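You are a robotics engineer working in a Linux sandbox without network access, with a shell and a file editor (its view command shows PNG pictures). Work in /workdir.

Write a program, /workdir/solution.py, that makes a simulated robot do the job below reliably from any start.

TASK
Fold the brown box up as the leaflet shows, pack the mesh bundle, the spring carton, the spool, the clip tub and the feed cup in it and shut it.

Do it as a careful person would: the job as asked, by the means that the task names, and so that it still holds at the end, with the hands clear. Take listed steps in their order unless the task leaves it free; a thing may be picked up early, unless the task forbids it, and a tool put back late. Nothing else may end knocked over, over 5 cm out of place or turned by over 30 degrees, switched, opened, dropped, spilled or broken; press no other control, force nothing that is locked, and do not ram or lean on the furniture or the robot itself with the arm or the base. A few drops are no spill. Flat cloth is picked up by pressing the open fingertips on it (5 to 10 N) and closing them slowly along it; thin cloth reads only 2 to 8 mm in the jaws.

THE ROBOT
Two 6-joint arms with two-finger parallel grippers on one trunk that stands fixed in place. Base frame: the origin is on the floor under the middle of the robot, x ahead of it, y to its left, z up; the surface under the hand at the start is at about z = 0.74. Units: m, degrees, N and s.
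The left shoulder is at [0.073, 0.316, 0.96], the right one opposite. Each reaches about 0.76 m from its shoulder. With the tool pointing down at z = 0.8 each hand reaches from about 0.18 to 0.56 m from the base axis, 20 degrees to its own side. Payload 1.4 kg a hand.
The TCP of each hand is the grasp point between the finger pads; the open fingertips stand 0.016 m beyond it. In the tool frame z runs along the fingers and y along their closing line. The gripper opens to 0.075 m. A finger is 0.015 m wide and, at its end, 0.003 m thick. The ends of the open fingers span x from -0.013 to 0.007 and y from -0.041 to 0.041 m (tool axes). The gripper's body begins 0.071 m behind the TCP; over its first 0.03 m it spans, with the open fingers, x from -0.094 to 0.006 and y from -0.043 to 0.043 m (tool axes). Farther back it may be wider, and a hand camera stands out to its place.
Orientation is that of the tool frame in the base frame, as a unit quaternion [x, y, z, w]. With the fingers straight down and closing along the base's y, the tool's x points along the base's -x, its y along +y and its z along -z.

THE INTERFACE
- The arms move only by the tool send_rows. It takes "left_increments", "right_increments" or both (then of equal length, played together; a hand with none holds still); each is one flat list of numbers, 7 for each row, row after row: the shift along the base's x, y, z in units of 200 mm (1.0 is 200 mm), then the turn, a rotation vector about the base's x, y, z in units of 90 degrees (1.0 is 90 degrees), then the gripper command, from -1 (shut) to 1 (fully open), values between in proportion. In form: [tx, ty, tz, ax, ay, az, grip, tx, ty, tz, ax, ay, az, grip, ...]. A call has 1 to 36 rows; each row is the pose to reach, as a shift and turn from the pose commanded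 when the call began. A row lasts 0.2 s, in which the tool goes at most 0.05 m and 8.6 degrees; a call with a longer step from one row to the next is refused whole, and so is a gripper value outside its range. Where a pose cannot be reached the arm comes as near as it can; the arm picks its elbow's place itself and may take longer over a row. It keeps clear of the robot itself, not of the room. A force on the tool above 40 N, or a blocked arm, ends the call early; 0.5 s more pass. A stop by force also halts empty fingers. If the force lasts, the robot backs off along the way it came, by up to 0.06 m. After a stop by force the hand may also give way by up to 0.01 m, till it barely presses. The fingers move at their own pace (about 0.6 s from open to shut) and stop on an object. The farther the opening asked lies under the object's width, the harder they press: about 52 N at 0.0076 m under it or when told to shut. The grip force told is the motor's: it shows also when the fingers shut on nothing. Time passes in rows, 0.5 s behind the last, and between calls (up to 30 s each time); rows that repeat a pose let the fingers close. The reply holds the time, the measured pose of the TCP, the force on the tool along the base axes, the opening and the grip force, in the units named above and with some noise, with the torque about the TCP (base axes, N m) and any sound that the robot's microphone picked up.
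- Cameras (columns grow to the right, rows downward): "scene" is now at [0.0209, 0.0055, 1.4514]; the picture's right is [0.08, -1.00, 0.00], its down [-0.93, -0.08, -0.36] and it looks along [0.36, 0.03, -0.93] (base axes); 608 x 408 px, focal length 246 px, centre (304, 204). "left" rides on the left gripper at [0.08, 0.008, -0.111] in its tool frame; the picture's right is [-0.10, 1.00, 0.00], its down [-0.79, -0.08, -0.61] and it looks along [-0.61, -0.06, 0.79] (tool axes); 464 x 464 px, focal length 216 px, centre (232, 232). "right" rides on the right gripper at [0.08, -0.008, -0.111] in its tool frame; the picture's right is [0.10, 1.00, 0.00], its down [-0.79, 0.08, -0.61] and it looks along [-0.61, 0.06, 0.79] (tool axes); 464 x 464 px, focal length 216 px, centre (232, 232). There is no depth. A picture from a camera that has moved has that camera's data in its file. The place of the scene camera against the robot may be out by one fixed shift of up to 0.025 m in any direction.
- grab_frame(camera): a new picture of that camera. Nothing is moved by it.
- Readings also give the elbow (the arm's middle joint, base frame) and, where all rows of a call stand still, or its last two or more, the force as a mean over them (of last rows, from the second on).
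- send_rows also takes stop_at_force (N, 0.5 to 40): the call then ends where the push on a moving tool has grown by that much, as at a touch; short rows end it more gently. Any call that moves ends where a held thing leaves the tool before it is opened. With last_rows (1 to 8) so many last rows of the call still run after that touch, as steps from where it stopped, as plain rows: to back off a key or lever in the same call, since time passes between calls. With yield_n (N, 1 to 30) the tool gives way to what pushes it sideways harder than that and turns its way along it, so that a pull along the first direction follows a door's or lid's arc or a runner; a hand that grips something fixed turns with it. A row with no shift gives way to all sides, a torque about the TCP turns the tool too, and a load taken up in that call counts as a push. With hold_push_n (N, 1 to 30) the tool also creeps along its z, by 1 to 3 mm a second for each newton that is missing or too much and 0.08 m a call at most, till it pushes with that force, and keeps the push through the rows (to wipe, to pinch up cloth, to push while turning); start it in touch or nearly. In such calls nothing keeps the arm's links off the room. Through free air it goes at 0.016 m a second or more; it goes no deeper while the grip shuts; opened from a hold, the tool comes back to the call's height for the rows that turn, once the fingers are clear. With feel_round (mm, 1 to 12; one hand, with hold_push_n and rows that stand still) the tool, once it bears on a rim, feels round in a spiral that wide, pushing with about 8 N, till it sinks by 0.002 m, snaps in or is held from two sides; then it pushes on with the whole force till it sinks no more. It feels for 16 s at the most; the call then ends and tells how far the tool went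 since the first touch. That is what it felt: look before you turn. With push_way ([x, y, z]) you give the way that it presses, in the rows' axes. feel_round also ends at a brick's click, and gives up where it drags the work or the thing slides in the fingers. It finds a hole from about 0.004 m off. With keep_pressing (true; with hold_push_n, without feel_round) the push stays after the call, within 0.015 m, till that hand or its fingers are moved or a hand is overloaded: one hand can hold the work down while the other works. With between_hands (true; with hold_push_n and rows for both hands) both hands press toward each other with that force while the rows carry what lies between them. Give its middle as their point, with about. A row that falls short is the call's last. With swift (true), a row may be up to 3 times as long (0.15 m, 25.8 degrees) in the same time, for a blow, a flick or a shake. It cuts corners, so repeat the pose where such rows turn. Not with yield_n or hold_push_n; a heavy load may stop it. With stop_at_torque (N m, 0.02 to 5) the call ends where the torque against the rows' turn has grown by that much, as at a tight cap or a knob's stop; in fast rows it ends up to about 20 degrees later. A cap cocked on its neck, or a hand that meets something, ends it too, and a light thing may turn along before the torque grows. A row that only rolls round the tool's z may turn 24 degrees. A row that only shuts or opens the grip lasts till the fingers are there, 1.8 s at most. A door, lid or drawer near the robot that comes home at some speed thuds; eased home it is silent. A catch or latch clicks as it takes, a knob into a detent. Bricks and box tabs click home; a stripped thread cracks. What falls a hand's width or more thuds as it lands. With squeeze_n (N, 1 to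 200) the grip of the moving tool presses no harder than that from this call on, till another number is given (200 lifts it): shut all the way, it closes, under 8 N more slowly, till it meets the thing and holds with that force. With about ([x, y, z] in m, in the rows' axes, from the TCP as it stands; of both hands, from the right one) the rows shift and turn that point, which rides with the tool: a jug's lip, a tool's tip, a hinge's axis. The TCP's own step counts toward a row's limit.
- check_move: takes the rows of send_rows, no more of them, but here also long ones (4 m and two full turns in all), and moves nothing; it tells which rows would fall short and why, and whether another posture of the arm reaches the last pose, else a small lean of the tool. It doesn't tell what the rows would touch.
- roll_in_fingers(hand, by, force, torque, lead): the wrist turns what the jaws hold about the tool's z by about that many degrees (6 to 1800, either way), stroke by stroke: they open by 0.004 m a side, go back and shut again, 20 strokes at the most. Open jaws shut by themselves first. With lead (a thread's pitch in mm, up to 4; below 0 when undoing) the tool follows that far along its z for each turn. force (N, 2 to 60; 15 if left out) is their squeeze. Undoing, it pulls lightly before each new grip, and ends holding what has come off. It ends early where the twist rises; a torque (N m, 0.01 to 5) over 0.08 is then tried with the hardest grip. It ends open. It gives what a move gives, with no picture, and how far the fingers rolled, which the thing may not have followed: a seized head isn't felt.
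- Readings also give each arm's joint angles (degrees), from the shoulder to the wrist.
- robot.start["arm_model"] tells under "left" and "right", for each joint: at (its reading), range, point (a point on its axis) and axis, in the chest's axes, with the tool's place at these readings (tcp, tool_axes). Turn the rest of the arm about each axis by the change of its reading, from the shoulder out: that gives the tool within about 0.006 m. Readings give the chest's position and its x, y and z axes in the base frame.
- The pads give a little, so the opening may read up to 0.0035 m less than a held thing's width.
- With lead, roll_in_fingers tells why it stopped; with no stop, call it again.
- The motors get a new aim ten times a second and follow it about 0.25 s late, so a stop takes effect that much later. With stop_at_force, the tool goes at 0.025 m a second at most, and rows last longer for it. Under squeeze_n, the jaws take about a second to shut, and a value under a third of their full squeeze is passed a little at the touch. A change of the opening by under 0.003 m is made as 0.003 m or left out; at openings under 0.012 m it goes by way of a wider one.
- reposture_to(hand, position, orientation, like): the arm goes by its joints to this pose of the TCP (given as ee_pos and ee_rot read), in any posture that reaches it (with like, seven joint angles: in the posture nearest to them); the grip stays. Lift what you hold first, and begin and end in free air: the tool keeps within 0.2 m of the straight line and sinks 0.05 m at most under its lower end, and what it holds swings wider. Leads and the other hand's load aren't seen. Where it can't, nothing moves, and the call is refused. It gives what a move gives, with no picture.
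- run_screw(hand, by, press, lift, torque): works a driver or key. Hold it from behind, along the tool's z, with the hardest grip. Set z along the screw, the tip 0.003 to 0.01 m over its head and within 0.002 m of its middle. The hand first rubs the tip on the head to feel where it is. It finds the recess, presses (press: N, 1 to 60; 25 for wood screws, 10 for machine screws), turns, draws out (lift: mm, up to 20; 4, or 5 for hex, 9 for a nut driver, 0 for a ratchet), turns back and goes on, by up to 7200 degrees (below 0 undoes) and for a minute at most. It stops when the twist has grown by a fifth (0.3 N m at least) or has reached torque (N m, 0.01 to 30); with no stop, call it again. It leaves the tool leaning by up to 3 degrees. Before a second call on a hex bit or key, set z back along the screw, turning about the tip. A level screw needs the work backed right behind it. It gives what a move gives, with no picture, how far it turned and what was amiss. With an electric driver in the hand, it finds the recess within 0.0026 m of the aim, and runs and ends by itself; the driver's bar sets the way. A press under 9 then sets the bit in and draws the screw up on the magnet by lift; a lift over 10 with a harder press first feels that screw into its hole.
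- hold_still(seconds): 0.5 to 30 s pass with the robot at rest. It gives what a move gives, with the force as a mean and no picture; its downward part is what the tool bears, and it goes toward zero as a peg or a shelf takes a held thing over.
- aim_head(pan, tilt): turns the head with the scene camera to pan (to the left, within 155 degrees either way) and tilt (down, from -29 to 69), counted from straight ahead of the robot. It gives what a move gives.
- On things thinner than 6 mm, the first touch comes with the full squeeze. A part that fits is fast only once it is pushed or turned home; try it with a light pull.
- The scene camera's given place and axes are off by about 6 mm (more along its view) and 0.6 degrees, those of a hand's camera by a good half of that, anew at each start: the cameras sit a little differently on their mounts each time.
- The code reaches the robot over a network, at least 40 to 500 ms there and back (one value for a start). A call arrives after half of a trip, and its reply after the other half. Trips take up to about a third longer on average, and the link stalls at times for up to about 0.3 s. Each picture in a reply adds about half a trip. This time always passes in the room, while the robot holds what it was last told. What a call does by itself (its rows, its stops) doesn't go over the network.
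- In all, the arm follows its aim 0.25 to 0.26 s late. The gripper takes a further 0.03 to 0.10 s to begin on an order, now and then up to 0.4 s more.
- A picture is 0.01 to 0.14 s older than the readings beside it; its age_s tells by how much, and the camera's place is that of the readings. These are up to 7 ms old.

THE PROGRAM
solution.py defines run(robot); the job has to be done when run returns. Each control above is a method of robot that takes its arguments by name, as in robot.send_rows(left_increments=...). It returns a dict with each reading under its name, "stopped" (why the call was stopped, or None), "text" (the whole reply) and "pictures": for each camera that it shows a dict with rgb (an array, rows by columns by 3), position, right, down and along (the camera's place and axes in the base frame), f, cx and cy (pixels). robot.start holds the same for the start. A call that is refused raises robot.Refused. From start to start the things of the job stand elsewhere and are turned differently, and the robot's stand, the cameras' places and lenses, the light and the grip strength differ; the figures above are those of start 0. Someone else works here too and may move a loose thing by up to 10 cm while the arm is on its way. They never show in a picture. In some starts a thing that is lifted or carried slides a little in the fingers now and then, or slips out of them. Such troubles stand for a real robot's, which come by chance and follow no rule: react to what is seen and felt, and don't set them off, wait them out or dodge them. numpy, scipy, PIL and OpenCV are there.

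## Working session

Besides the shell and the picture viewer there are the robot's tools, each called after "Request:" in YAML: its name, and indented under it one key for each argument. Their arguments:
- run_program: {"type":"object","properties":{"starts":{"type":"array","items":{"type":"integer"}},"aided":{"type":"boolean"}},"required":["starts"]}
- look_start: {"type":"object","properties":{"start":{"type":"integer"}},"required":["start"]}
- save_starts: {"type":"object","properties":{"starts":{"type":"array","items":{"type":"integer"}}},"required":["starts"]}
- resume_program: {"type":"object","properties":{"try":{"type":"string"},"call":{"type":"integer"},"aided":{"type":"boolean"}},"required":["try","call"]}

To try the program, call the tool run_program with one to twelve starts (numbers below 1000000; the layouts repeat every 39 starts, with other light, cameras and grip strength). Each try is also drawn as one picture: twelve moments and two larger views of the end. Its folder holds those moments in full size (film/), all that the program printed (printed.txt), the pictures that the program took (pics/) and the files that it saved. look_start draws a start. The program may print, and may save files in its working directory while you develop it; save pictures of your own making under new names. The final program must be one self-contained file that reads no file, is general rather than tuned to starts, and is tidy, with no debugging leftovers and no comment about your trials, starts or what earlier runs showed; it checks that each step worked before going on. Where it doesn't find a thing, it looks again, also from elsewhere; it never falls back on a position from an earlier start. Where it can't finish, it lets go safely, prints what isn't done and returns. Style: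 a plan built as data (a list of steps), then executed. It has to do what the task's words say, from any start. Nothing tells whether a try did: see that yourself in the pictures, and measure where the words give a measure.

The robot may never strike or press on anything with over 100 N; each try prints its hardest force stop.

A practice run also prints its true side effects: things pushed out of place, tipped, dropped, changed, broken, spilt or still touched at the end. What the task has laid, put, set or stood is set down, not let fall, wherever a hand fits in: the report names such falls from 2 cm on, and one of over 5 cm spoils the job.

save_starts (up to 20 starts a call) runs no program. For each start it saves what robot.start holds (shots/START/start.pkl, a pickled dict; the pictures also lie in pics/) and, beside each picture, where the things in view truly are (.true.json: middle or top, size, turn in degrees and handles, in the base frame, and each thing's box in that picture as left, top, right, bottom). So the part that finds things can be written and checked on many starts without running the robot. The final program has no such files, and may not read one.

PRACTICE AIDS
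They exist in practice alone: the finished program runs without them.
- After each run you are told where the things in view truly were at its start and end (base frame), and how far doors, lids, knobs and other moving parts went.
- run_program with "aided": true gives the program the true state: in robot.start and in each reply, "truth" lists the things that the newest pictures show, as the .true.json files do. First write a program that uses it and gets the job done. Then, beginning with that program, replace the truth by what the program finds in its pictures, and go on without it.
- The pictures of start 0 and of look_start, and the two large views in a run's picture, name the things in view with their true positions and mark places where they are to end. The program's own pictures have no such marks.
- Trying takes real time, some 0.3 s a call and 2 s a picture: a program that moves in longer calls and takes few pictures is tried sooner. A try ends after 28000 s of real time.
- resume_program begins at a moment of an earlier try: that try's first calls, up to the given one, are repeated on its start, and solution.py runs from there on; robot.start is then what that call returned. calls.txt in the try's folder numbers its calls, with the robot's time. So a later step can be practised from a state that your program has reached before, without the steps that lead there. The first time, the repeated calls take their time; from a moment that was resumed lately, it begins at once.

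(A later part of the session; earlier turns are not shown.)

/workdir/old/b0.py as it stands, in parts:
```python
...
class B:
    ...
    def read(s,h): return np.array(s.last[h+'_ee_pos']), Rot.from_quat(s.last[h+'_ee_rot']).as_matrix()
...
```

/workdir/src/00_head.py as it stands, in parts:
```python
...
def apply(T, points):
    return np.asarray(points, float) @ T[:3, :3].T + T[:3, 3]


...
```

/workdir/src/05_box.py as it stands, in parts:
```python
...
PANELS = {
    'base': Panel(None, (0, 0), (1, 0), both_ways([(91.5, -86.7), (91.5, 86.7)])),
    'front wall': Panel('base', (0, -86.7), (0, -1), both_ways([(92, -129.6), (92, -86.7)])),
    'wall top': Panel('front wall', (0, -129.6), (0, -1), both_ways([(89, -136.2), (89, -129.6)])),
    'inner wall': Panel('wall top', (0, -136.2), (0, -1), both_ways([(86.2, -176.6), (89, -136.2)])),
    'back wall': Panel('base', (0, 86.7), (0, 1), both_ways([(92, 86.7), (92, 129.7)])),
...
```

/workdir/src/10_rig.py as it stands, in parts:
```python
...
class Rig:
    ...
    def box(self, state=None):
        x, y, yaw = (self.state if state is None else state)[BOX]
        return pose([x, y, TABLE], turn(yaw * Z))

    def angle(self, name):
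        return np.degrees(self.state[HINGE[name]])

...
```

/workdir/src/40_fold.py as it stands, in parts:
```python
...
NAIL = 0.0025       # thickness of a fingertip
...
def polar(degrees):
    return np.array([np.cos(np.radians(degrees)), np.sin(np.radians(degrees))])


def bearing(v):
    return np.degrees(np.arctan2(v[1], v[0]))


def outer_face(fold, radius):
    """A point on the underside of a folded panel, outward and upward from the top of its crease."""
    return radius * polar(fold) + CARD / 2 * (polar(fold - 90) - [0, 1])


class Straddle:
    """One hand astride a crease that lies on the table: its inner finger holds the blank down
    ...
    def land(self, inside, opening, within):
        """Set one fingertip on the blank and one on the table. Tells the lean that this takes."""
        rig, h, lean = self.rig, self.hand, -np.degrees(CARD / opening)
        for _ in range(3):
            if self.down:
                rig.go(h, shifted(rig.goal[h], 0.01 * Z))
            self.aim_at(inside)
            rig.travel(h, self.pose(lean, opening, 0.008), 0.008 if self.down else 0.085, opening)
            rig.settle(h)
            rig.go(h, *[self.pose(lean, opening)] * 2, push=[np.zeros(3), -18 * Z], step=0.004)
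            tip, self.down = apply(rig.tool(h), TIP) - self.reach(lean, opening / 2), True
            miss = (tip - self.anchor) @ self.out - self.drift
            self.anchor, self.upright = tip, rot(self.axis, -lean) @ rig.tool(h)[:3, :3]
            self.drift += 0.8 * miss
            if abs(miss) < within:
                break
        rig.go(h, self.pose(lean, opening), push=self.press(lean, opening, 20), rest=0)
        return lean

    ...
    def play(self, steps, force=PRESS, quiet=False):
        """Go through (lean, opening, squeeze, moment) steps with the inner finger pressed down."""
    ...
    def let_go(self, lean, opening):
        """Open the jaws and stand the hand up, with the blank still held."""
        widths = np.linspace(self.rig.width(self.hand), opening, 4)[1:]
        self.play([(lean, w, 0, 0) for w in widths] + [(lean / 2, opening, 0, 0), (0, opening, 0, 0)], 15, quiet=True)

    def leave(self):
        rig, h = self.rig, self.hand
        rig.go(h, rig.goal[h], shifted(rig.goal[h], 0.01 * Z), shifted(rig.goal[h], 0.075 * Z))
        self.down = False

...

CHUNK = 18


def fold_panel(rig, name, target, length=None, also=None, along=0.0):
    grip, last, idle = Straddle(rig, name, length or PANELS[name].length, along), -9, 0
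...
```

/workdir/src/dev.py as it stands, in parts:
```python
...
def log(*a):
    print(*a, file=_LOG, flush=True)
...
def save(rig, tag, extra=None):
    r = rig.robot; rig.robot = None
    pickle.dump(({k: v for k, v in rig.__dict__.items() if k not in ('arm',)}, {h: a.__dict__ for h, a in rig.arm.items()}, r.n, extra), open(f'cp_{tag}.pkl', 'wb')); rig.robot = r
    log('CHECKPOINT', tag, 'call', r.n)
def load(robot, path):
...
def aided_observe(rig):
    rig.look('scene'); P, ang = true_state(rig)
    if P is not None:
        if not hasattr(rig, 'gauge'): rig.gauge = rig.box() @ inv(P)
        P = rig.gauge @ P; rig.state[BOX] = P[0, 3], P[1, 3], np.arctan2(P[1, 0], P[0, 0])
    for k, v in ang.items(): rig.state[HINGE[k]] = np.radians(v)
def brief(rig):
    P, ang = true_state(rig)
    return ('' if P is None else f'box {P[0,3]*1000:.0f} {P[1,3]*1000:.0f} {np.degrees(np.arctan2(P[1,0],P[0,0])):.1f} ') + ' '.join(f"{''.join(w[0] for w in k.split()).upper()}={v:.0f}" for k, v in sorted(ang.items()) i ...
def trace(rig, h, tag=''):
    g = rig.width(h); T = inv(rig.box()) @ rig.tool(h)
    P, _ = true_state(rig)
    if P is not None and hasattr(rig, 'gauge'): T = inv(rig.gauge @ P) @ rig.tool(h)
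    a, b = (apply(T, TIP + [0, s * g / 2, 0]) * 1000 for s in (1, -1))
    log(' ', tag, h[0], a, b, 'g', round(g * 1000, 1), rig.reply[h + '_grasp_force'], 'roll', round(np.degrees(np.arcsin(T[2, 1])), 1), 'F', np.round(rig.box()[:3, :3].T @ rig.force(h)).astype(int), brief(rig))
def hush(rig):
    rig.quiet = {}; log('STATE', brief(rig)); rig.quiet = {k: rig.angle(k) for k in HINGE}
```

```bash
cd /workdir; cat src/50_front.py src/dev.py; cat src/20_see.py
```

```text
def hold_base(rig, h, y, lean, force=26):
    box = rig.box()
    R = box[:3, :3] @ rot(X, -lean * np.sign(y)) @ axes(-Z, np.sign(y) * Y)
    T = tool_at(apply(box, [0, y, 0]), R)
    rig.travel(h, shifted(T, 0.012 * Z), 0.09, 0.075)
    rig.go(h, T, T, push=[np.zeros(3), -force * Z], step=0.006)


def wrench_at(T, point, force):
    return np.r_[force, np.cross(point - apply(T, TIP), force)]


class Front:
    def __init__(self, rig):
        self.rig, self.hand, self.box = rig, hand_for(rig, -1), rig.box()
        self.out, self.axis = -self.box[:3, 1], -self.box[:3, 0]
        self.upright = axes(-Z, -np.sign(self.axis[0]) * self.axis)

    def frames(self, *angles):
        state = self.rig.state.copy()
        state[[HINGE[n] for n in ('front wall', 'wall top', 'inner wall')]] = np.radians(angles)
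        return panel_frames(state)

    def tool(self, tip, lean, aside=0.0):
        R = rot(self.axis, lean)
        return tool_at(tip + aside * R @ self.out, R @ self.upright)

    def play(self, steps):
        rig, h = self.rig, self.hand
        for k, (T, opening, push) in enumerate(steps):
            stopped = rig.go(h, T, grip=opening, push=push, step=0.01, rest=1, loose=True)
            trace(rig, h, f'{k} miss {np.round(self.box[:3,:3].T @ twist_to(rig.tool(h), T)[:3] * 1000)} want {opening*1000:.0f}')
            if stopped: return stopped

    def lift(self, target=46, most=16):
        rig, h, top, inner = self.rig, self.hand, self.rig.angle('wall top'), self.rig.angle('inner wall')
        steps = []
        for wall in np.linspace(0, target, 6):
            lean = np.interp(wall, [0, target], [top + inner - 90, min(most, top + inner - 90 + target)])
            frames = self.frames(wall, top, lean + 90 - wall - top)
            T = self.tool(apply(frames['inner wall'], [0, -0.156, CARD / 2]), lean)
            steps.append((T, 0.0, wrench_at(T, apply(frames['inner wall'], PANELS['inner wall'].crease), 4.5 * frames['front wall'][:3, 2] * (wall > 0))))
        T = steps[0][0]
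        rig.travel(h, shifted(T, -0.04 * T[:3, 2]), 0.1, 0.03)
        rig.go(h, T, step=0.012); rig.settle(h); trace(rig, h, 'at')
        rig.go(h, T, grip=0.0, rest=4)
        self.play(steps)
        self.play([(steps[-3][0], 0.0, np.zeros(6)), (steps[-3][0], 0.045, np.zeros(6))])
        rig.go(h, shifted(rig.goal[h], 0.06 * Z))

    def roll(self):
        rig, h, first = self.rig, self.hand, self.rig.angle('front wall')
        line, steps = self.upright.T @ self.out, []
        for wall in np.r_[np.arange(first - 4, 86, 6), 86]:
            outer = apply(self.frames(wall, 0, 0)['front wall'], [0, -0.1235, -0.002])
            steps.append((self.tool(outer, -48, -0.0375), 0.075))
        steps += [(self.tool(outer, -48, -w / 2), w) for w in (0.065, 0.055, 0.046)]
        for top, inner in [(0.4 * max(0, i - 80), i) for i in np.arange(62, 178, 7)]:
            tip = apply(self.frames(88, top, inner - top)['inner wall'], [0, -0.166, -0.001])
            lean = min(-2, -np.degrees(np.arctan2((tip - outer)[2], (outer - tip) @ self.out)))
            opening = (outer - tip) @ self.out / np.cos(np.radians(lean))
            steps.append((self.tool(tip, lean, opening / 2), opening))
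        path, grips = zip(*steps)
        rig.travel(h, shifted(path[0], 0.04 * self.out + 0.012 * Z), 0.12, 0.075)
        rig.go(h, path[0], step=0.01); trace(rig, h, 'start')
        rig.force_along(h, path[1:], grips[1:], [TIP + w / 2 * line for w in grips[1:]])
        for w in (0.009, 0.006, 0.003):
            rig.go(h, rig.goal[h], grip=w, rest=3, loose=True); trace(rig, h, 'shut')

    def crease(self, target=132):
        rig, h, top = self.rig, self.hand, self.rig.angle('wall top')
        aside = 0.02 * self.upright[:, 0]
        steps = []
        for fold in np.linspace(max(42, top + rig.angle('inner wall')), target, 9):
            frames = self.frames(0, top, fold - top)
            T = self.tool(apply(frames['inner wall'], [0, -0.156, CARD / 2]) + aside, fold - 90)
            push = wrench_at(T, apply(frames['inner wall'], PANELS['inner wall'].crease) + aside, -18 * Z)
            steps.append((T, 0.0, push + np.r_[0, 0, 0, 0.17 * self.axis * (fold > 43)]))
        T = steps[0][0]
        rig.travel(h, shifted(T, -0.04 * T[:3, 2]), 0.1, 0.028)
        rig.go(h, T, step=0.012); rig.settle(h); trace(rig, h, 'at')
        rig.go(h, T, grip=0.0, rest=4)
        self.play(steps)
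        self.play([(steps[5][0], 0.0, np.zeros(6)), (steps[4][0], 0.03, np.zeros(6))])
        rig.go(h, shifted(rig.goal[h], 0.06 * Z))


import pickle, sys, os, time
np.set_printoptions(precision=1, suppress=True, linewidth=200)
_LOG = open('log.txt', 'w')
def log(*a):
    print(*a, file=_LOG, flush=True)
class Counted:
    def __init__(s, robot, n=0): s._r = robot; s.n = n; s.seen = {}; s.truth = []; s.start = robot.start; s.Refused = robot.Refused
    def __getattr__(s, k):
        f = getattr(s._r, k)
        def g(**kw):
            s.n += 1
            r = f(**kw); s.truth = r.get('truth', getattr(s, 'truth', [])); s.seen.update({t['name'].replace('brown box ', ''): t['now'] for t in s.truth if 'now' in t})
            extra = [l for l in r['text'].split('\n') if not l.startswith(('left_', 'right_', 'chest', 'head', 'time_s', 'stops so far', 'left joints allow', 'right joints allow'))]
            if extra and k != 'grab_frame': log('   !', s.n, k, str(extra)[:200], '|', str(r.get('stopped'))[:40])
            return r
        return g
def save(rig, tag, extra=None):
    r = rig.robot; rig.robot = None
    pickle.dump(({k: v for k, v in rig.__dict__.items() if k not in ('arm',)}, {h: a.__dict__ for h, a in rig.arm.items()}, r.n, extra), open(f'cp_{tag}.pkl', 'wb')); rig.robot = r
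    log('CHECKPOINT', tag, 'call', r.n)
def load(robot, path):
    import glob
    d, arms, n, extra = pickle.load(open(sorted(glob.glob('/workdir/runs/' + path))[-1], 'rb'))
    rig = Rig.__new__(Rig); rig.__dict__.update(d); rig.robot = Counted(robot, n); rig.arm = {}
    for h in HANDS:
        rig.arm[h] = Arm.__new__(Arm); rig.arm[h].__dict__.update(arms[h]); rig.arm[h].side = SIDE[h]
    rig.extra = extra
    if len(rig.state) == 33:
        n = len(HINGE); rig.state = np.r_[rig.state, np.zeros(n)]; c = np.eye(33 + n) * 1e-6; c[:33, :33] = rig.cov; rig.cov = c
    rig.push = {h: wrench(getattr(rig, 'push', {}).get(h, np.zeros(3))) for h in HANDS}
    return rig
def truth(rig, pic=True):
    if pic: rig.look('scene')
    T = {t['name'].replace('brown box ', ''): t for t in rig.robot.truth}
    b = T.get('brown box', {})
    return str((b.get('centre'), b.get('yaw'), b.get('tilt'))) + ' ' + ' '.join(f"{k}={t['now']:.0f}" for k, t in sorted(T.items()) if 'now' in t and abs(t['now']) > 0.6)
def park(rig):
    rig.follow({h: [pose([0.25, 0.36 * SIDE[h], 0.97], DOWN)] for h in HANDS})
def calibrate(rig):
    park(rig)
    shot = rig.look('scene')
    box, score = match_blank(shot, rig.camera(shot), np.array([0.42, 0.05]), np.radians(np.r_[-50:51:3, 130:231:3]), 0.3)
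    rig.state[BOX] = box
    log('match', box[:2] * 1000, np.degrees(box[2]), score, sight_blank(rig, 'scene'))
    c = rig.box()[:3, 3]
    for h in HANDS:
        s = SIDE[h]; first = True
        for dp, yaw, lean in [((-.04, .06, .15), 45, (0, -10)), ((-.03, .02, .08), 90, (-20, 0)), ((-.05, -.04, .07), 10, (-25, 0)), ((0, 0, .07), 50, (10, -25)), ((-.05, .05, .06), 110, (0, 0))]:
            T = pose(c + np.array(dp) * [1, s, 1], turn(np.radians([lean[0] * s, lean[1], 0])) @ rot(Z, -s * yaw) @ DOWN)
            q, e = rig.arm[h].ik(T, rig.q[h])
            rig.go(h, rig.arm[h].fk(q)); n = sight_blank(rig, h, first); first = first and n < 90
            log(h, round(e, 4), n, rig.state[BOX][:2] * 1000, np.degrees(rig.state[32]).round(2), np.degrees(rig.state[OFFSET[h]]), rig.state[MOUNT[h]][:3] * 1000)
        rig.go(h, shifted(rig.goal[h], 0.06 * Z), pose([0.25, 0.36 * s, 0.97], DOWN))
def at(B, p, R, point=TIP):
    """tool pose with its point at p (box frame, mm), R in the world"""
    return pose(apply(B, np.array(p) * MM) - R @ point, R)
def tipin(rig, h, point=TIP):
    return apply(inv(rig.box()) @ rig.tool(h), point) * 1000

def true_state(rig):
    T = {t['name'].replace('brown box ', ''): t for t in rig.robot.truth}
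    a, b = [], []
    for k in ('front wall', 'back wall', 'left side', 'right side'):
        if k in T: a.append(PANELS[k].crease[:2]); b.append(T[k]['pivot'][:2])
    P = None
    if 'brown box' in T:
        a.append([0, 0]); b.append(T['brown box']['centre'][:2]); a = np.array(a) @ [1, 1j]; b = np.array(b) @ [1, 1j]
        yaw = np.angle(((b - b.mean()) * np.conj(a - a.mean())).sum() + 0.01 * np.exp(1j * np.radians(T['brown box']['yaw'])))
        c = b.mean() - a.mean() * np.exp(1j * yaw); P = pose([c.real, c.imag, TABLE], turn(yaw * Z))
    return P, dict(rig.robot.seen)
def aided_observe(rig):
    rig.look('scene'); P, ang = true_state(rig)
    if P is not None:
        if not hasattr(rig, 'gauge'): rig.gauge = rig.box() @ inv(P)
        P = rig.gauge @ P; rig.state[BOX] = P[0, 3], P[1, 3], np.arctan2(P[1, 0], P[0, 0])
    for k, v in ang.items(): rig.state[HINGE[k]] = np.radians(v)
def brief(rig):
    P, ang = true_state(rig)
    return ('' if P is None else f'box {P[0,3]*1000:.0f} {P[1,3]*1000:.0f} {np.degrees(np.arctan2(P[1,0],P[0,0])):.1f} ') + ' '.join(f"{''.join(w[0] for w in k.split()).upper()}={v:.0f}" for k, v in sorted(ang.items()) if abs(v - getattr(rig, 'quiet', {}).get(k, 0)) > 1.5)
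def trace(rig, h, tag=''):
    g = rig.width(h); T = inv(rig.box()) @ rig.tool(h)
    P, _ = true_state(rig)
    if P is not None and hasattr(rig, 'gauge'): T = inv(rig.gauge @ P) @ rig.tool(h)
    a, b = (apply(T, TIP + [0, s * g / 2, 0]) * 1000 for s in (1, -1))
    log(' ', tag, h[0], a, b, 'g', round(g * 1000, 1), rig.reply[h + '_grasp_force'], 'roll', round(np.degrees(np.arcsin(T[2, 1])), 1), 'F', np.round(rig.box()[:3, :3].T @ rig.force(h)).astype(int), brief(rig))
def hush(rig):
    rig.quiet = {}; log('STATE', brief(rig)); rig.quiet = {k: rig.angle(k) for k in HINGE}


# ---------------------------------------------------------------- seeing the blank

OUTLINE = MM * np.array([
    (0, -176.6), (33, -176.6), (35, -179.5), (65, -179.5), (67, -176.6), (86.2, -176.6), (88.9, -138.8),
    (94.7, -138.2), (122.8, -138.2), (133, -118.1), (132.9, -83.4), (134.7, -83.4), (134.7, 83.8), (132.8, 83.8),
    (132.8, 114.4), (122.7, 134.6), (95.2, 134.6), (87.1, 136), (98, 139.9), (107.8, 150), (114.9, 160.9),
    (122, 175), (122, 272.7), (87.2, 286.3), (81.6, 294.3), (70.5, 327.4), (0, 327.4)])


class Shot:
    """A picture and the readings that go with it."""

    def __init__(self, rig, name, picture):
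        self.name, self.rgb = name, picture['rgb']
        self.f, self.centre = picture['f'], np.array([picture['cx'], picture['cy']]) - 0.5
        self.given = pose(picture['position'], axes(picture['along'], picture['right']))
        if name in HANDS:
            self.q, self.play, self.width = rig.q[name], rig.play[name], rig.width(name)
        soft = cv2.GaussianBlur(self.rgb.astype('f4'), (0, 0), 0.7) + 4
        self.warmth = (soft[..., 0] - soft[..., 2]) / (soft[..., 0] + soft[..., 2])
        self.light = soft.mean(2)

    def project(self, camera, points):
        local = apply(inv(camera), points)
        return self.centre + self.f * local[..., :2] / np.maximum(local[..., 2:], 1e-3)

    def sample(self, image, pixels, outside=np.nan):
        return map_coordinates(image, [pixels[..., 1], pixels[..., 0]], order=1, cval=outside)


def outline_samples():
    points, normals = [], []
    for a, b in zip(OUTLINE[:-1], OUTLINE[1:]):
        length = np.linalg.norm(b - a)
        if length > 0.012:
            d = (b - a) / length
            for t in np.arange(0.003, length - 0.0029, 0.004):
                for s in (1, -1):
                    points.append([s * (a + t * d)[0], (a + t * d)[1], 0.003])
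                    normals.append([s * d[1], -d[0], 0])
    return np.array(points), np.array(normals)


def match_blank(shot, camera, centre, yaws, reach):
    """The blank's pose within reach of centre that best covers the card-coloured ground."""
    cell = 0.004
    half = int((reach + 0.38) / cell)
    grid = np.stack(np.meshgrid(*[np.arange(-half, half + 1) * cell] * 2, indexing='ij'), -1)
    pixels = shot.project(camera, np.concatenate([grid + centre[:2], np.full(grid.shape[:2] + (1,), TABLE)], -1))
    warmth, light = shot.sample(shot.warmth, pixels), shot.sample(shot.light, pixels, 0)
    card = (warmth > 0.13) & (warmth < 0.5)
    if card.sum() < 200:
        return None, 0
    ground = np.where(card, 1, np.where((warmth < 0.13) & (light > 0.45 * np.median(light[card])), -1, 0)).astype('f4')
    size, best = int(0.38 / cell), (0, None)
    shape = np.vstack([OUTLINE, OUTLINE[::-1] * [-1, 1]])
    for yaw in yaws:
        inside = np.zeros((2 * size + 1,) * 2, 'u1')
        corners = (shape @ turn(yaw * Z)[:2, :2].T / cell + size)[:, ::-1]
        cv2.fillPoly(inside, [np.round(corners * 16).astype('i4')], 1, shift=4)
        score = cv2.matchTemplate(ground, (2.0 * inside - cv2.dilate(inside, np.ones((17, 17)))).astype('f4'), cv2.TM_CCORR)
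        if score.max() > best[0]:
            place = (np.array(np.unravel_index(score.argmax(), score.shape)) - half + size) * cell + centre[:2]
            best = score.max(), np.r_[place, yaw]
    return best[1], best[0] * cell ** 2


def fit_blank(shot, camera, radii=(16, 10, 6, 4, 3, 3)):
    """Refine a camera's pose in the box frame on the flat blank's edge."""
    top, normals = outline_samples()
    first, prior = camera, np.diag([0.015 ** -2] * 3 + [0.05 ** -2] * 3)
    for radius in radii:
        points = top.copy()
        points[((camera[:3, 3] - top) * normals).sum(1) > 0, 2] = 0
        pixels = shot.project(camera, points)
        along = shot.project(camera, points + cross(normals, Z) * MM) - pixels
        across = np.c_[along[:, 1], -along[:, 0]] / np.linalg.norm(along, axis=1)[:, None]
        across *= np.sign(((shot.project(camera, points + normals * MM) - pixels) * across).sum(1))[:, None]
        steps = np.arange(-radius - 3, radius + 3.1, 0.5)
        line = pixels[:, None] + steps[None, :, None] * across[:, None]
        warmth, light = shot.sample(shot.warmth, line), shot.sample(shot.light, line, 0)
        edge = np.where((warmth[:, :-12] > 0.12) & (warmth[:, 12:] < 0.1) & (light[:, 12:] > 0.42 * light[:, :-12]),
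                        warmth[:, 4:-8] - warmth[:, 8:-4], 0)
        k = np.clip((edge * (1 - 0.3 * abs(steps[6:-6]) / radius)).argmax(1), 1, edge.shape[1] - 2)
        a, peak, b = (edge[np.arange(len(k)), k + d] for d in (-1, 0, 1))
        target = (pixels * across).sum(1) + steps[6:-6][k] + 0.5 * np.clip(0.5 * (a - b) / (a - 2 * peak + b - 1e-9), -1, 1)

        def misses(T):
            return (shot.project(T, points) * across).sum(1) - target
        for _ in range(4):
            miss = misses(camera)
            J = np.array([(misses(nudged(camera, 1e-5 * e)) - miss) / 1e-5 for e in np.eye(6)]).T
            weight = (peak > 0.06) / (1 + (miss / max(0.6, radius / 6)) ** 2) / max(1, radius / 4) ** 2
            info = J.T @ (J * weight[:, None]) + prior
            camera = nudged(camera, -np.linalg.solve(info, J.T @ (weight * miss) + prior @ twist_to(first, camera)))
    return camera, np.linalg.inv(info), int(((peak > 0.06) & (abs(miss) < 1)).sum())


def sight_blank(rig, name, coarse=False):
    """Take a picture of the flat blank and learn from it."""
    shot = rig.look(name)
    camera, box = rig.camera(shot), rig.state[BOX]
    if coarse:
        box, _ = match_blank(shot, camera, box, box[2] + np.radians(np.arange(-9, 10, 1.5)), 0.08)
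        if box is None:
            return 0
    seen, cov, count = fit_blank(shot, inv(pose([*box[:2], TABLE], turn(box[2] * Z))) @ camera)
    if count >= 90:
        rig.update(lambda s: twist_to(seen, inv(rig.box(s)) @ rig.camera(shot, s)),
                   cov + np.diag([0.0005 ** 2] * 3 + [0.002 ** 2] * 3))
    return count
```

View /workdir/start0/pics/000_scene.png

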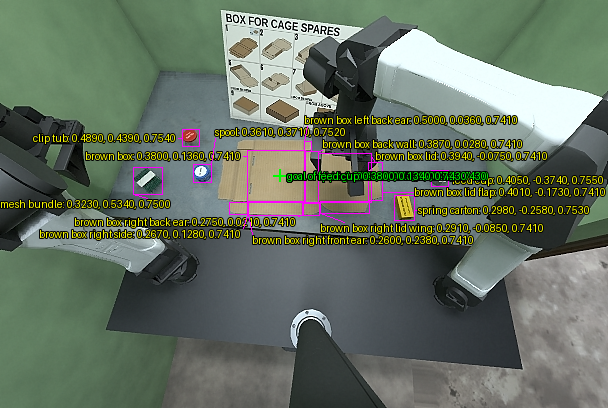

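```bash
cd /workdir; ls runs | tail -30; ls runs/060_start25 runs/060_start25/film; cat m.py; cat mk.sh l.sh; cat off.py; ./l.sh 058; ./l.sh 060
```

```text
031_start25
032_start25
033_start25
034_start25
035_start25
036_start25
037_start25
038_start25
039_start25
040_start25
041_start25
042_start25
043_start25
044_start25
045_start25
046_start25
047_start25
048_start25
049_start25
050_start25
051_start25
052_start25
053_start25
054_start25
055_start25
056_start25
057_start25
058_start25
059_start25
060_start25
runs/060_start25:
calls.txt
cp_ears.pkl
film
film.png
log.txt
pics
printed.txt
solution.py

runs/060_start25/film:
00_382s.png
01_383s.png
02_383s.png
03_383s.png
04_392s.png
05_412s.png
06_412s.png
07_433s.png
08_445s.png
09_455s.png
10_455s.png
11_458s.png
#!/usr/bin/env python3
"""m.py RUN cols scale name... : montage of a run's pictures (hand pictures turned 180)"""
import sys,glob,cv2,numpy as np
run=sorted(glob.glob(f'/workdir/runs/{sys.argv[1]}*'))[-1]; cols=int(sys.argv[2]); sc=float(sys.argv[3])
fs=[]
for n in sys.argv[4:]:
    crop=None
    if '@' in n: n,c=n.split('@'); crop=[int(x) for x in c.split(',')]
    fs+=[(f,crop) for f in sorted(glob.glob(f'{run}/pics/{n}*.png')) or sorted(glob.glob(f'{run}/{n}*.png')) or sorted(glob.glob(f'{run}/{n}*.jpg'))]
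ims=[]
for f,c in fs:
    im=cv2.imread(f)
    if im.shape[:2]==(464,464): im=im[::-1,::-1]
    if c: im=im[c[1]:c[3],c[0]:c[2]]
    im=cv2.resize(im,None,fx=sc,fy=sc,interpolation=cv2.INTER_CUBIC if sc>1 else cv2.INTER_AREA)
    cv2.putText(im,f.split('/')[-1][:-4],(3,14),0,0.5,(0,255,255),1); ims.append(im)
H=max(i.shape[0] for i in ims);W=max(i.shape[1] for i in ims)
o=np.zeros((H*(-(-len(ims)//cols)),W*min(cols,len(ims)),3),np.uint8)
for k,i in enumerate(ims): o[H*(k//cols):H*(k//cols)+i.shape[0],W*(k%cols):W*(k%cols)+i.shape[1]]=i
cv2.imwrite('/workdir/pics/m.png',o);print(o.shape)
#!/bin/bash
cd /workdir; cat src/[0-9]*.py src/dev.py $1 > solution.py; python3 -m py_compile solution.py
#!/bin/bash
cd /workdir; for d in $(ls -d runs/${1:-$(ls runs | tail -1 | cut -c1-3)}*); do echo "== $d"; cat $d/log.txt; done
import os; os.makedirs('/tmp/o',exist_ok=True); os.chdir('/tmp/o')
src=open('/workdir/solution.py').read(); exec(src)
class R0: start=None; Refused=Exception
== runs/058_start25
STATE box 399 141 -179.9 LF=90 RLW=75 RS=73
  miss [ 2. -1. 10.] f [ 0.5 -0.7  3. ] l [-107.8    1.4   22.3] [-107.8    1.4   22.3] g 0.0 40.2 roll 8.9 F [-11   2  -2] box 399 142 -179.3 LS=72
  miss [ 4. -1. -0.] f [ 0.9 -0.9  3.1] l [-103.4    1.1   34.9] [-103.4    1.1   34.9] g 0.0 40.7 roll 8.2 F [-9  1 -1] box 399 142 -179.3 LS=77
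  miss [ 5. -1. -0.] f [ 1.5 -1.1  3.2] l [-97.3   1.1  36.1] [-97.3   1.1  36.1] g 0.0 40.5 roll 7.9 F [-11   2  -1] box 399 142 -179.3 LS=85
  miss [ 6. -1. -1.] f [ 2.1 -1.1  3.1] l [-90.7   0.7  35.8] [-90.7   0.7  35.8] g 0.0 40.5 roll 8.2 F [-4  0 -1] box 399 142 -179.3 LS=94
  miss [ 6. -1. -2.] f [ 2.7 -1.1  2.6] l [-84.3   0.9  35.3] [-84.3   0.9  35.3] g 0.0 40.0 roll 7.8 F [-1  0  0] box 399 142 -179.3 LS=103
  miss [ 4. -1. -3.] f [ 3.1 -1.   1.9] l [-80.8   0.7  34.8] [-80.8   0.7  34.8] g 0.0 41.4 roll 8.1 F [-8  2  0] box 399 142 -179.3 LS=109
  miss [ 2. -0. -2.] f [ 3.2 -1.   1.5] l [-76.3   0.5  32.7] [-76.3   0.5  32.7] g 0.0 40.6 roll 8.7 F [-8  0  1] box 399 142 -179.3 LS=116
  miss [ 1. -1. -1.] f [ 3.3 -1.   1.1] l [-73.3   0.6  31.3] [-73.3   0.6  31.3] g 0.0 40.6 roll 8.8 F [-10   1   0] box 399 142 -179.3 LS=121
  miss [ 1. -1. -2.] f [ 3.3 -1.   0.6] l [-71.3   0.7  30.2] [-71.3   0.7  30.2] g 0.0 40.1 roll 9.1 F [-7  0  1] box 399 142 -179.3 LS=125
  miss [-1. -1. -1.] f [ 3.2 -1.1  0.4] l [-68.1   0.5  27.7] [-68.1   0.5  27.7] g 0.0 40.9 roll 9.1 F [-8  0  2] box 399 142 -179.3 LS=131
  miss [-1. -1. -1.] f [ 3.1 -1.1  0.1] l [-66.5   0.6  26.2] [-66.5   0.6  26.2] g 0.0 40.5 roll 9.3 F [-7  0  2] box 399 142 -179.3 LS=134
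  miss [ 1. -1. -3.] f [ 3.1 -1.1 -0.7] l [-66.4   0.7  26.1] [-66.4   0.7  26.1] g 0.0 40.7 roll 9.0 F [-8  0  2] box 399 142 -179.3 LS=135
  miss [ 2. -1. -4.] f [ 3.2 -0.9 -1.8] l [-65.8   0.6  25.2] [-65.8   0.6  25.2] g 0.0 40.3 roll 9.0 F [-8  1  4] box 399 142 -179.3 LBE=-3 LFE=-3 LS=136
  miss [ 2. -1. -5.] f [ 3.3 -0.7 -3.3] l [-64.9   0.6  24.3] [-64.9   0.6  24.3] g 0.0 40.9 roll 8.9 F [-7  0  6] box 399 142 -179.3 LBE=-5 LFE=-5 LS=137
  miss [ 3. -0. -6.] f [ 3.4 -0.3 -5.2] l [-64.2   0.4  23.6] [-64.2   0.4  23.6] g 0.0 40.4 roll 8.6 F [-2 -2  7] box 399 142 -179.3 LBE=-8 LFE=-8 LS=138
  miss [ 3. -0. -7.] f [ 3.5  0.1 -7.5] l [-63.3   0.2  22.4] [-63.3   0.2  22.4] g 0.0 40.3 roll 8.5 F [-5  0  9] box 399 142 -179.3 LBE=-12 LFE=-12 LS=140
  miss [ 3. -1. -6.] f [ 3.6  0.5 -9.5] l [-62.9   0.6  21.8] [-62.9   0.6  21.8] g 0.0 40.9 roll 8.6 F [ 0 -3 10] box 399 142 -179.3 LBE=-16 LFE=-16 LS=142
  miss [ 1. -0. -5.] f [  3.6   0.8 -11.3] l [-61.7   0.3  20.8] [-61.7   0.3  20.8] g 0.0 40.7 roll 8.7 F [-1 -2 12] box 399 142 -179.3 LBE=-18 LFE=-18 LS=143
  miss [ 1. -0. -5.] f [  3.6   1.1 -13. ] l [-61.6   0.3  20.4] [-61.6   0.3  20.4] g 0.0 41.0 roll 8.7 F [-3 -3 13] box 399 142 -179.3 LBE=-22 LFE=-22 LS=144
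box 399 142 -179.3 LBE=-7 LFE=-7 LS=83
== runs/060_start25
STATE box 399 141 -179.9 LF=90 RLW=75 RS=73
   ! 210 send_rows ['stopped in row 13 (right hand): the arm was blocked (hand on something outside); the commanded pose is now the measured one'] | stopped in row 13 (right hand): the arm 
    rooms [ -4.1 -36.4   3.1 -17.1  -3.8 -23.1]
  miss [ 3. -2. 11.] f [ 0.6 -0.8  3.3] l [-109.   -18.    22.1] [-109.   -18.    22.1] g 0.0 40.2 roll 9.4 F [-9  1 -1] box 399 142 -179.3 LS=70
  miss [ 6. -2. -0.] f [ 1.2 -1.1  3.5] l [-104.1  -17.8   36.1] [-104.1  -17.8   36.1] g 0.0 40.7 roll 8.3 F [-10   1  -1] box 399 142 -179.3 LS=76
  miss [ 6. -1. -1.] f [ 1.9 -1.2  3.5] l [-96.1 -18.3  37.3] [-96.1 -18.3  37.3] g 0.0 40.5 roll 8.4 F [-9  0  0] box 399 142 -179.3 LS=86
  miss [ 7. -0. -3.] f [ 2.6 -1.1  2.8] l [-89.1 -18.8  38. ] [-89.1 -18.8  38. ] g 0.0 40.4 roll 8.1 F [-10   1   0] box 398 142 -179.0 LS=96
  miss [ 6. -1. -5.] f [ 3.1 -0.9  1.3] l [-78.3 -18.5  35.2] [-78.3 -18.5  35.2] g 0.0 40.0 roll 8.5 F [-2  0  1] box 398 142 -178.9 LS=112
  miss [ 2. -0. -3.] f [ 3.2 -0.7  0.4] l [-70.1 -18.8  29.7] [-70.1 -18.8  29.7] g 0.0 41.4 roll 9.2 F [-8  1  2] box 398 142 -178.9 LS=127
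  over l [-69.8 -18.5  20.9] [-69.8 -18.5  20.9] g 0.0 41.0 roll 8.4 F [-3 -1 10] box 398 142 -178.9 LBE=-4 LFE=-4 LS=136
  over l [-69.2 -18.6  17.9] [-69.2 -18.6  17.9] g 0.0 40.6 roll 8.4 F [-5  0 13] box 397 142 -178.9 LBE=-12 LFE=-12 LS=140
  over l [-66.8 -18.9  15.6] [-66.8 -18.9  15.6] g 0.0 41.0 roll 8.8 F [-4  0 16] box 397 142 -178.9 LBE=-21 LFE=-21 LS=144
box 397 142 -178.9 LBE=-8 LFE=-8 LS=82
    rooms [-12.8   0.6 -18.1   2.3 -24.   -4.5]
  miss [-2. -2.  8.] f [ 1.7 -3.1 11.3] l [106.6 -18.2  25.9] [106.6 -18.2  25.9] g 0.0 40.2 roll -6.1 F [3 0 0] box 398 142 -178.9 LBE=-8 LFE=-8 LS=82 RS=76
  miss [2. 1. 3.] f [ 2.4 -3.3 13.4] l [ 99.7 -18.7  33.2] [ 99.7 -18.7  33.2] g 0.0 40.1 roll -6.3 F [ 2  1 -1] box 402 142 179.6 LBE=-8 LFE=-8 LS=82 RS=84
  miss [ 2.  1. -2.] f [ 2.2 -2.7 11.7] l [ 94.8 -16.9  38. ] [ 94.8 -16.9  38. ] g 0.0 40.8 roll -6.7 F [ 3 -1  0] box 406 141 178.3 LBE=-8 LFE=-8 LS=82 RS=90
  miss [-1. -1. -2.] f [ 1.7 -2.4  9.4] l [ 89.3 -15.7  36.4] [ 89.3 -15.7  36.4] g 0.0 40.5 roll -6.5 F [ 5 -1  1] box 406 141 178.1 LBE=-8 LFE=-8 LS=82 RS=98
  miss [-4. -1. -1.] f [ 0.9 -2.3  7.6] l [ 85.6 -15.6  31.2] [ 85.6 -15.6  31.2] g 0.0 40.5 roll -5.4 F [6 0 3] box 407 141 177.9 LBE=-8 LFE=-8 LS=82 RS=106
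  miss [-7. -1.  1.] f [ 0.1 -2.7  7.2] l [ 84.9 -15.7  26.2] [ 84.9 -15.7  26.2] g 0.0 40.8 roll -5.0 F [ 6 -1  2] box 407 140 177.8 LBE=-8 LFE=-8 LS=82 RS=110
  over l [ 93.6 -23.2   5.2] [ 93.6 -23.2   5.2] g 0.0 40.2 roll -2.9 F [3 0 4] box 410 140 176.7 LBE=-8 LFE=-8 LS=82 RS=101
  over l [ 94.6 -26.9   0.8] [ 94.6 -26.9   0.8] g 0.0 41.0 roll -2.7 F [1 1 6] box 410 140 176.7 LBE=-8 LFE=-8 LS=82 RS=102
  over l [ 94.7 -27.3   0.4] [ 94.7 -27.3   0.4] g 0.0 40.3 roll -2.7 F [2 3 9] box 410 140 176.7 LBE=-8 LFE=-8 LS=82 RS=102
box 412 139 175.6 LBE=-8 LFE=-8 LS=82
    rooms [ -0.8  -1.   -9.2 -27.9  -3.  -55.6  -3.2]
  ear l [-71.4 -60.6  20.3] [-71.4 -60.6  20.3] g 0.0 40.5 roll 0.8 F [ 5 -1  1] box 410 139 176.4 LBE=-8 LFE=144 LS=80
box 410 139 176.4 LBE=-8 LFE=75 LS=79
    rooms [ -4.7  -8.2   8.8 -31.9  10.  -61.1   8.2]
  ear l [122.6 -91.6  28. ] [122.6 -91.6  28. ] g 0.0 40.6 roll 10.3 F [-1 -7  5] box 423 122 165.9 LBE=-7 LFE=75 LS=79 RFE=-3 RS=62
box 423 122 165.8 LBE=-7 LFE=75 LS=79 RS=68
CHECKPOINT ears call 245
STATE box 423 122 165.7 LBE=-7 LFE=75 LS=79 LF=90 RLW=75 RS=68
```

```bash
cd /workdir; cat > /tmp/ed.py <<'EOF'
s=open('/workdir/src/40_fold.py').read()
s=s.replace('''

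CHUNK = 18
''','''
    def press_over(self, angle, target):
        """Close the jaws over a standing panel and bear down on it with the outer finger."""
        length, radius = self.length, 0.76 * self.length
        inside = min(0.068 - outer_face(angle, length)[0], 0.054)
        self.land(inside, 0.075, 0.004)
        heel = np.array([(apply(self.rig.box(), self.panel.crease) - self.anchor) @ self.out + NAIL, 0])
        steps, most = [], bearing(outer_face(125, radius) + heel)
        for fold in np.r_[np.arange(angle + 6, 125, 7), np.arange(125, target + 1, 3)]:
            tip = outer_face(fold, radius) + heel
            lean = np.interp(fold, [angle, 115], [0, most]) if fold < 125 else bearing(tip)
            if fold - lean < 90:
                opening = (outer_face(fold, length) + heel) @ polar(lean)
            else:
                opening = tip @ polar(fold - 90) / (polar(lean) @ polar(fold - 90))
            steps.append((lean, opening - NAIL, np.interp(fold, [125, 145], [0.001, 0.002]), np.interp(fold, [115, 128, 145], [0.1, 0, -0.35])))
        self.play(steps, 30)
        self.let_go(25, 0.075)


CHUNK = 18
''')
open('/workdir/src/40_fold.py','w').write(s)
EOF
python3 /tmp/ed.py
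cat > e.py <<'EOF'
def run(robot):
    global CHUNK
    rig = load(robot,'041*/cp_leftside.pkl'); aided_observe(rig); hush(rig)
    CHUNK = 2
    for n in ('left side', 'right side'):
        g = Straddle(rig, n, PANELS[n].length); log(n, g.hand, g.way, g.room)
        g.press_over(rig.angle(n), 152); g.leave(); aided_observe(rig); log(brief(rig))
    save(rig, 'over'); hush(rig)
EOF
./mk.sh e.py
```

```text
(no output)
```

Request:
resume_program:
  try: "041_start25"
  call: 207
  aided: true

```text
start 25: the program ran to its end; ended at 452 s after 42 calls; force stops 2, the hardest at 40 N; side effects: none; picture: runs/061_start25/film.png
truly, at the start (base frame, m): brown box middle [0.378, 0.141, 0.741], turned -178.0 degrees; mesh bundle middle [0.301, 0.398, 0.75], turned -98.0 degrees; brown box inside top [0.379, 0.139, 0.743], turned -178.0 degrees; spring carton middle [0.365, -0.343, 0.753], turned -99.0 degrees; spool middle [0.402, 0.428, 0.752], turned 62.0 degrees; clip tub middle [0.54, 0.387, 0.754], turned -44.0 degrees; feed cup middle [0.518, -0.258, 0.755], turned 28.0 degrees; brown box wall top middle [0.375, 0.274, 0.741], turned to -0.0 degrees (shut 90.0, open 0.0); brown box inner wall middle [0.374, 0.299, 0.741], turned to 0.0 degrees (shut 90.0, open 0.0); brown box front wall middle [0.376, 0.249, 0.741], turned to -0.0 degrees (shut 90.0, open 0.0); brown box right front ear middle [0.263, 0.248, 0.741], turned to -0.0 degrees (shut 90.0, open 0.0); brown box right side middle [0.265, 0.138, 0.741], turned to 0.0 degrees (shut 90.0, open 0.0); brown box left front ear middle [0.488, 0.254, 0.741], turned to -0.0 degrees (shut 90.0, open 0.0); brown box left side middle [0.492, 0.144, 0.741], turned to 0.0 degrees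 (shut 90.0, open 0.0); brown box lid flap middle [0.387, -0.169, 0.741], turned to 0.0 degrees (shut 90.0, open 0.0); brown box back wall middle [0.381, 0.033, 0.741], turned to -0.0 degrees (shut 90.0, open 0.0)
truly, at the end (base frame, m): brown box middle [0.397, 0.14, 0.741], turned -179.0 degrees; mesh bundle middle [0.301, 0.398, 0.75], turned -98.0 degrees; brown box inside top [0.397, 0.138, 0.743], turned -179.0 degrees; spring carton middle [0.365, -0.343, 0.753], turned -99.0 degrees; spool middle [0.402, 0.428, 0.752], turned 62.0 degrees; clip tub middle [0.54, 0.387, 0.754], turned -44.0 degrees; feed cup middle [0.518, -0.258, 0.755], turned 28.0 degrees; brown box right side middle [0.304, 0.139, 0.763], turned to 85.3 degrees (shut 90.0, open 0.0); brown box right back ear middle [0.299, 0.032, 0.762], turned to -13.6 degrees (shut 90.0, open 0.0); brown box right front ear middle [0.296, 0.249, 0.762], turned to -13.6 degrees (shut 90.0, open 0.0); brown box back wall middle [0.398, 0.032, 0.742], turned to 0.1 degrees (shut 90.0, open 0.0); brown box front wall middle [0.396, 0.248, 0.742], turned to 0.2 degrees (shut 90.0, open 0.0); brown box wall top middle [0.395, 0.273, 0.742], turned to -0.1 degrees (shut 90.0, open 0.0); brown box left side middle [0.496, 0.141, 0.762], turned to 69.0 degrees (shut 90.0, open 0.0); brown box inner wall middle [0.395, 0.298, 0.742], turned to -0.0 degrees (shut 90.0, open 0.0); brown box left back ear middle [0.497, 0.034, 0.762], turned to 0.2 degrees (shut 90.0, open 0.0)
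truly, parts that move: brown box wall top turns from 90 (shut) to 0 (open) degrees: -0 at the start, -0.1 to -0 on the way, -0.1 at the end; brown box inner wall turns from 90 (shut) to 0 (open) degrees: 0 at the start, 0 to 0 on the way, -0 at the end; brown box front wall turns from 90 (shut) to 0 (open) degrees: -0 at the start, -0 to 0.2 on the way, 0.2 at the end; brown box right front ear turns from 90 (shut) to 0 (open) degrees: -0 at the start, -37.9 to -0 on the way, -13.6 at the end; brown box right side turns from 90 (shut) to 0 (open) degrees: 0 at the start, 0 to 149.3 on the way, 85.3 at the end; brown box left front ear turns from 90 (shut) to 0 (open) degrees: -0 at the start, -0 to 0.1 on the way, 0.1 at the end; brown box left side turns from 90 (shut) to 0 (open) degrees: 0 at the start, 0 to 75.6 on the way, 69 at the end; brown box lid flap turns from 90 (shut) to 0 (open) degrees: 0 at the start, 0 to 89.7 on the way, 89.7 at the end
```

```bash
cd /workdir; ./l.sh
```

```text
== runs/061_start25
STATE box 399 141 -179.9 LF=90 RLW=75 RS=73
left side left -1 33.718290833855434
  [10. 64.  1. 10.] l [-119.     4.2    8. ] [-56.7   3.6  -3.4] g 63.4 0.0 roll 10.4 F [-1 -1 29] box 399 141 -179.4 LS=69
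  [21. 60.  1. 10.] l [-110.1    3.    16. ] [-54.5   2.3  -5. ] g 59.5 0.0 roll 20.7 F [-2  0 28] box 399 141 -179.3 LS=69
  [31. 56.  1. 10.] l [-100.1    1.1   22.1] [-52.9   0.3  -6. ] g 55.0 0.0 roll 30.8 F [ 0 -1 29] box 399 141 -179.3 LS=76
   ! 224 send_rows ['stopped in row 1 (left hand): the force on the tool passed its limit at 40 N (the readings are from after the stop); the commanded pose is now the measured one'] | stopped in row 1 (left hand): the force 
  [42. 50.  1. 10.] l [-107.8    2.3   33.3] [-64.2   2.1   4.5] g 52.2 0.4 roll 33.5 F [-1  0  2] box 399 141 -179.3 LS=74
box 397 140 -179.3 LS=69
right side left 1 7.083926246337214
   ! 230 send_rows ['stopped in row 15 (left hand): the force on the tool passed its limit at 40 N (the readings are from after the stop); the commanded pose is now the measured one'] | stopped in row 15 (left hand): the force
  [10. 68.  1. 10.] l [37.6 -0.9 -1.3] [102.2  -0.7  10.5] g 65.6 0.0 roll -10.4 F [ 2  0 29] box 397 140 -179.3 LS=69 RS=88
  [21. 62.  1. 10.] l [34.1  0.9  0.9] [91.1  0.9 22.1] g 60.8 0.0 roll -20.4 F [ 2  0 28] box 397 140 -179.3 LS=69 RS=102
  [31. 55.  1. 10.] l [32.7  1.   0. ] [78.5  0.8 26.9] g 53.1 0.2 roll -30.4 F [ 1  0 27] box 397 140 -179.3 LS=69 RS=116
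  [32. 47.  1.  2.] l [32.8  1.5 -0.1] [70.4  1.2 23.1] g 44.2 0.1 roll -31.7 F [ 3 -1 27] box 397 140 -179.3 LS=69 RS=129
  [32. 44.  1. -6.] l [33.3  1.6 -0. ] [68.3  1.3 21.4] g 41.0 0.0 roll -31.5 F [ 3  0 27] box 397 140 -179.3 LS=69 RS=135
  [ 31.  40.   2. -19.] l [33.2  1.8 -0.3] [65.9  1.4 19.2] g 38.1 0.4 roll -30.8 F [-4  2 27] box 397 140 -179.3 LS=69 RBE=-10 RFE=-10 RS=139
  [ 29.  37.   2. -31.] l [33.7  1.3  0. ] [64.6  1.1 17.5] g 35.5 2.5 roll -29.5 F [-3  0 25] box 397 140 -179.3 LS=69 RBE=-19 RFE=-19 RS=143
  [ 27.  34.   2. -35.] l [34.9  0.7  0.4] [64.   0.8 15.9] g 33.0 2.8 roll -28.1 F [-3  1 25] box 397 140 -179.3 LS=69 RBE=-28 RFE=-28 RS=146
  [ 26.  32.   2. -35.] l [36.6  0.7  0.3] [64.   0.8 14.1] g 30.7 3.0 roll -26.7 F [-2  1 26] box 397 140 -179.3 LS=69 RBE=-38 RFE=-38 RS=149
box 397 140 -179.3 LS=69 RBE=-14 RFE=-14 RS=85
CHECKPOINT over call 249
STATE box 397 140 -179.3 LS=69 LF=90 RBE=-14 RFE=-14 RLW=75 RS=85
```

```bash
cd /workdir; sed -n 208,226p runs/061_start25/calls.txt | cut -c1-200; cat > /tmp/ed.py <<'EOF'
s=open('/workdir/src/40_fold.py').read()
s=s.replace('''            miss = (tip - self.anchor) @ self.out - self.drift
''','''            miss = (tip - self.anchor) @ self.out - self.drift
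            trace(rig, h, f'land miss {miss*1000:.1f}')
''')
open('/workdir/src/40_fold.py','w').write(s)
EOF
python3 /tmp/ed.py
cat > e.py <<'EOF'
def run(robot):
    global CHUNK
    rig = load(robot,'041*/cp_leftside.pkl'); aided_observe(rig); hush(rig)
    CHUNK = 2
    for n in ('left side',):
        g = Straddle(rig, n, PANELS[n].length); log(n, g.hand, g.way, g.room)
        g.press_over(rig.angle(n), 152); g.leave(); aided_observe(rig); log(brief(rig))
    save(rig, 'over'); hush(rig)
EOF
./mk.sh e.py
```

```text
208 382.7 s grab_frame
209 388.9 s send_rows
210 389.9 s send_rows
211 390.9 s send_rows
212 391.9 s send_rows
213 394.4 s send_rows
214 396.4 s send_rows
215 397.8 s send_rows
216 398.8 s send_rows
217 399.8 s send_rows
218 400.7 s send_rows
219 403.3 s send_rows
220 404.3 s send_rows
221 406.2 s send_rows
222 407.6 s send_rows
223 409.0 s send_rows
224 409.8 s send_rows
225 412.2 s send_rows
226 413.8 s send_rows
```

Request:
resume_program:
  try: "041_start25"
  call: 207
  aided: true

```text
start 25: the program ran to its end; ended at 430 s after 29 calls; force stops 1, the hardest at 42 N; side effects: none; picture: runs/062_start25/film.png
truly, at the start (base frame, m): brown box middle [0.378, 0.141, 0.741], turned -178.0 degrees; mesh bundle middle [0.301, 0.398, 0.75], turned -98.0 degrees; brown box inside top [0.379, 0.139, 0.743], turned -178.0 degrees; spring carton middle [0.365, -0.343, 0.753], turned -99.0 degrees; spool middle [0.402, 0.428, 0.752], turned 62.0 degrees; clip tub middle [0.54, 0.387, 0.754], turned -44.0 degrees; feed cup middle [0.518, -0.258, 0.755], turned 28.0 degrees; brown box wall top middle [0.375, 0.274, 0.741], turned to -0.0 degrees (shut 90.0, open 0.0); brown box inner wall middle [0.374, 0.299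, 0.741], turned to 0.0 degrees (shut 90.0, open 0.0); brown box front wall middle [0.376, 0.249, 0.741], turned to -0.0 degrees (shut 90.0, open 0.0); brown box right front ear middle [0.263, 0.248, 0.741], turned to -0.0 degrees (shut 90.0, open 0.0); brown box right side middle [0.265, 0.138, 0.741], turned to 0.0 degrees (shut 90.0, open 0.0); brown box left front ear middle [0.488, 0.254, 0.741], turned to -0.0 degrees (shut 90.0, open 0.0); brown box left side middle [0.492, 0.144, 0.741], turned to 0.0 degrees (shut 90.0, open 0.0); brown box lid flap middle [0.387, -0.169, 0.741], turned to 0.0 degrees (shut 90.0, open 0.0); brown box back wall middle [0.381, 0.033, 0.741], turned to -0.0 degrees (shut 90.0, open 0.0)
truly, at the end (base frame, m): brown box middle [0.387, 0.141, 0.741], turned -179.0 degrees; mesh bundle middle [0.301, 0.398, 0.75], turned -98.0 degrees; brown box inside top [0.387, 0.139, 0.743], turned -179.0 degrees; spring carton middle [0.365, -0.343, 0.753], turned -99.0 degrees; spool middle [0.402, 0.428, 0.752], turned 62.0 degrees; clip tub middle [0.54, 0.387, 0.754], turned -44.0 degrees; feed cup middle [0.518, -0.258, 0.755], turned 28.0 degrees; brown box left side middle [0.487, 0.143, 0.761], turned to 65.4 degrees (shut 90.0, open 0.0); brown box left back ear middle [0.493, 0.036, 0.76], turned to -6.4 degrees (shut 90.0, open 0.0); brown box left front ear middle [0.487, 0.253, 0.76], turned to -6.4 degrees (shut 90.0, open 0.0); brown box back wall middle [0.39, 0.032, 0.742], turned to 0.1 degrees (shut 90.0, open 0.0); brown box front wall middle [0.384, 0.249, 0.742], turned to 0.9 degrees (shut 90.0, open 0.0); brown box wall top middle [0.384, 0.274, 0.742], turned to -0.1 degrees (shut 90.0, open 0.0); brown box inner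 wall middle [0.383, 0.298, 0.743], turned to -0.0 degrees (shut 90.0, open 0.0); brown box right side middle [0.288, 0.138, 0.762], turned to 69.1 degrees (shut 90.0, open 0.0); brown box left lid wing middle [0.496, -0.071, 0.742], turned to 0.4 degrees (shut 90.0, open 0.0)
truly, parts that move: brown box wall top turns from 90 (shut) to 0 (open) degrees: -0 at the start, -0.1 to -0 on the way, -0.1 at the end; brown box inner wall turns from 90 (shut) to 0 (open) degrees: 0 at the start, 0 to 0 on the way, -0 at the end; brown box front wall turns from 90 (shut) to 0 (open) degrees: -0 at the start, -0 to 0.9 on the way, 0.9 at the end; brown box right front ear turns from 90 (shut) to 0 (open) degrees: -0 at the start, -0.5 to -0 on the way, -0.5 at the end; brown box right side turns from 90 (shut) to 0 (open) degrees: 0 at the start, 0 to 73 on the way, 69.1 at the end; brown box left front ear turns from 90 (shut) to 0 (open) degrees: -0 at the start, -14.9 to 0.1 on the way, -6.4 at the end; brown box left side turns from 90 (shut) to 0 (open) degrees: 0 at the start, 0 to 141.5 on the way, 65.4 at the end; brown box lid flap turns from 90 (shut) to 0 (open) degrees: 0 at the start, 0 to 89.7 on the way, 89.7 at the end
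```

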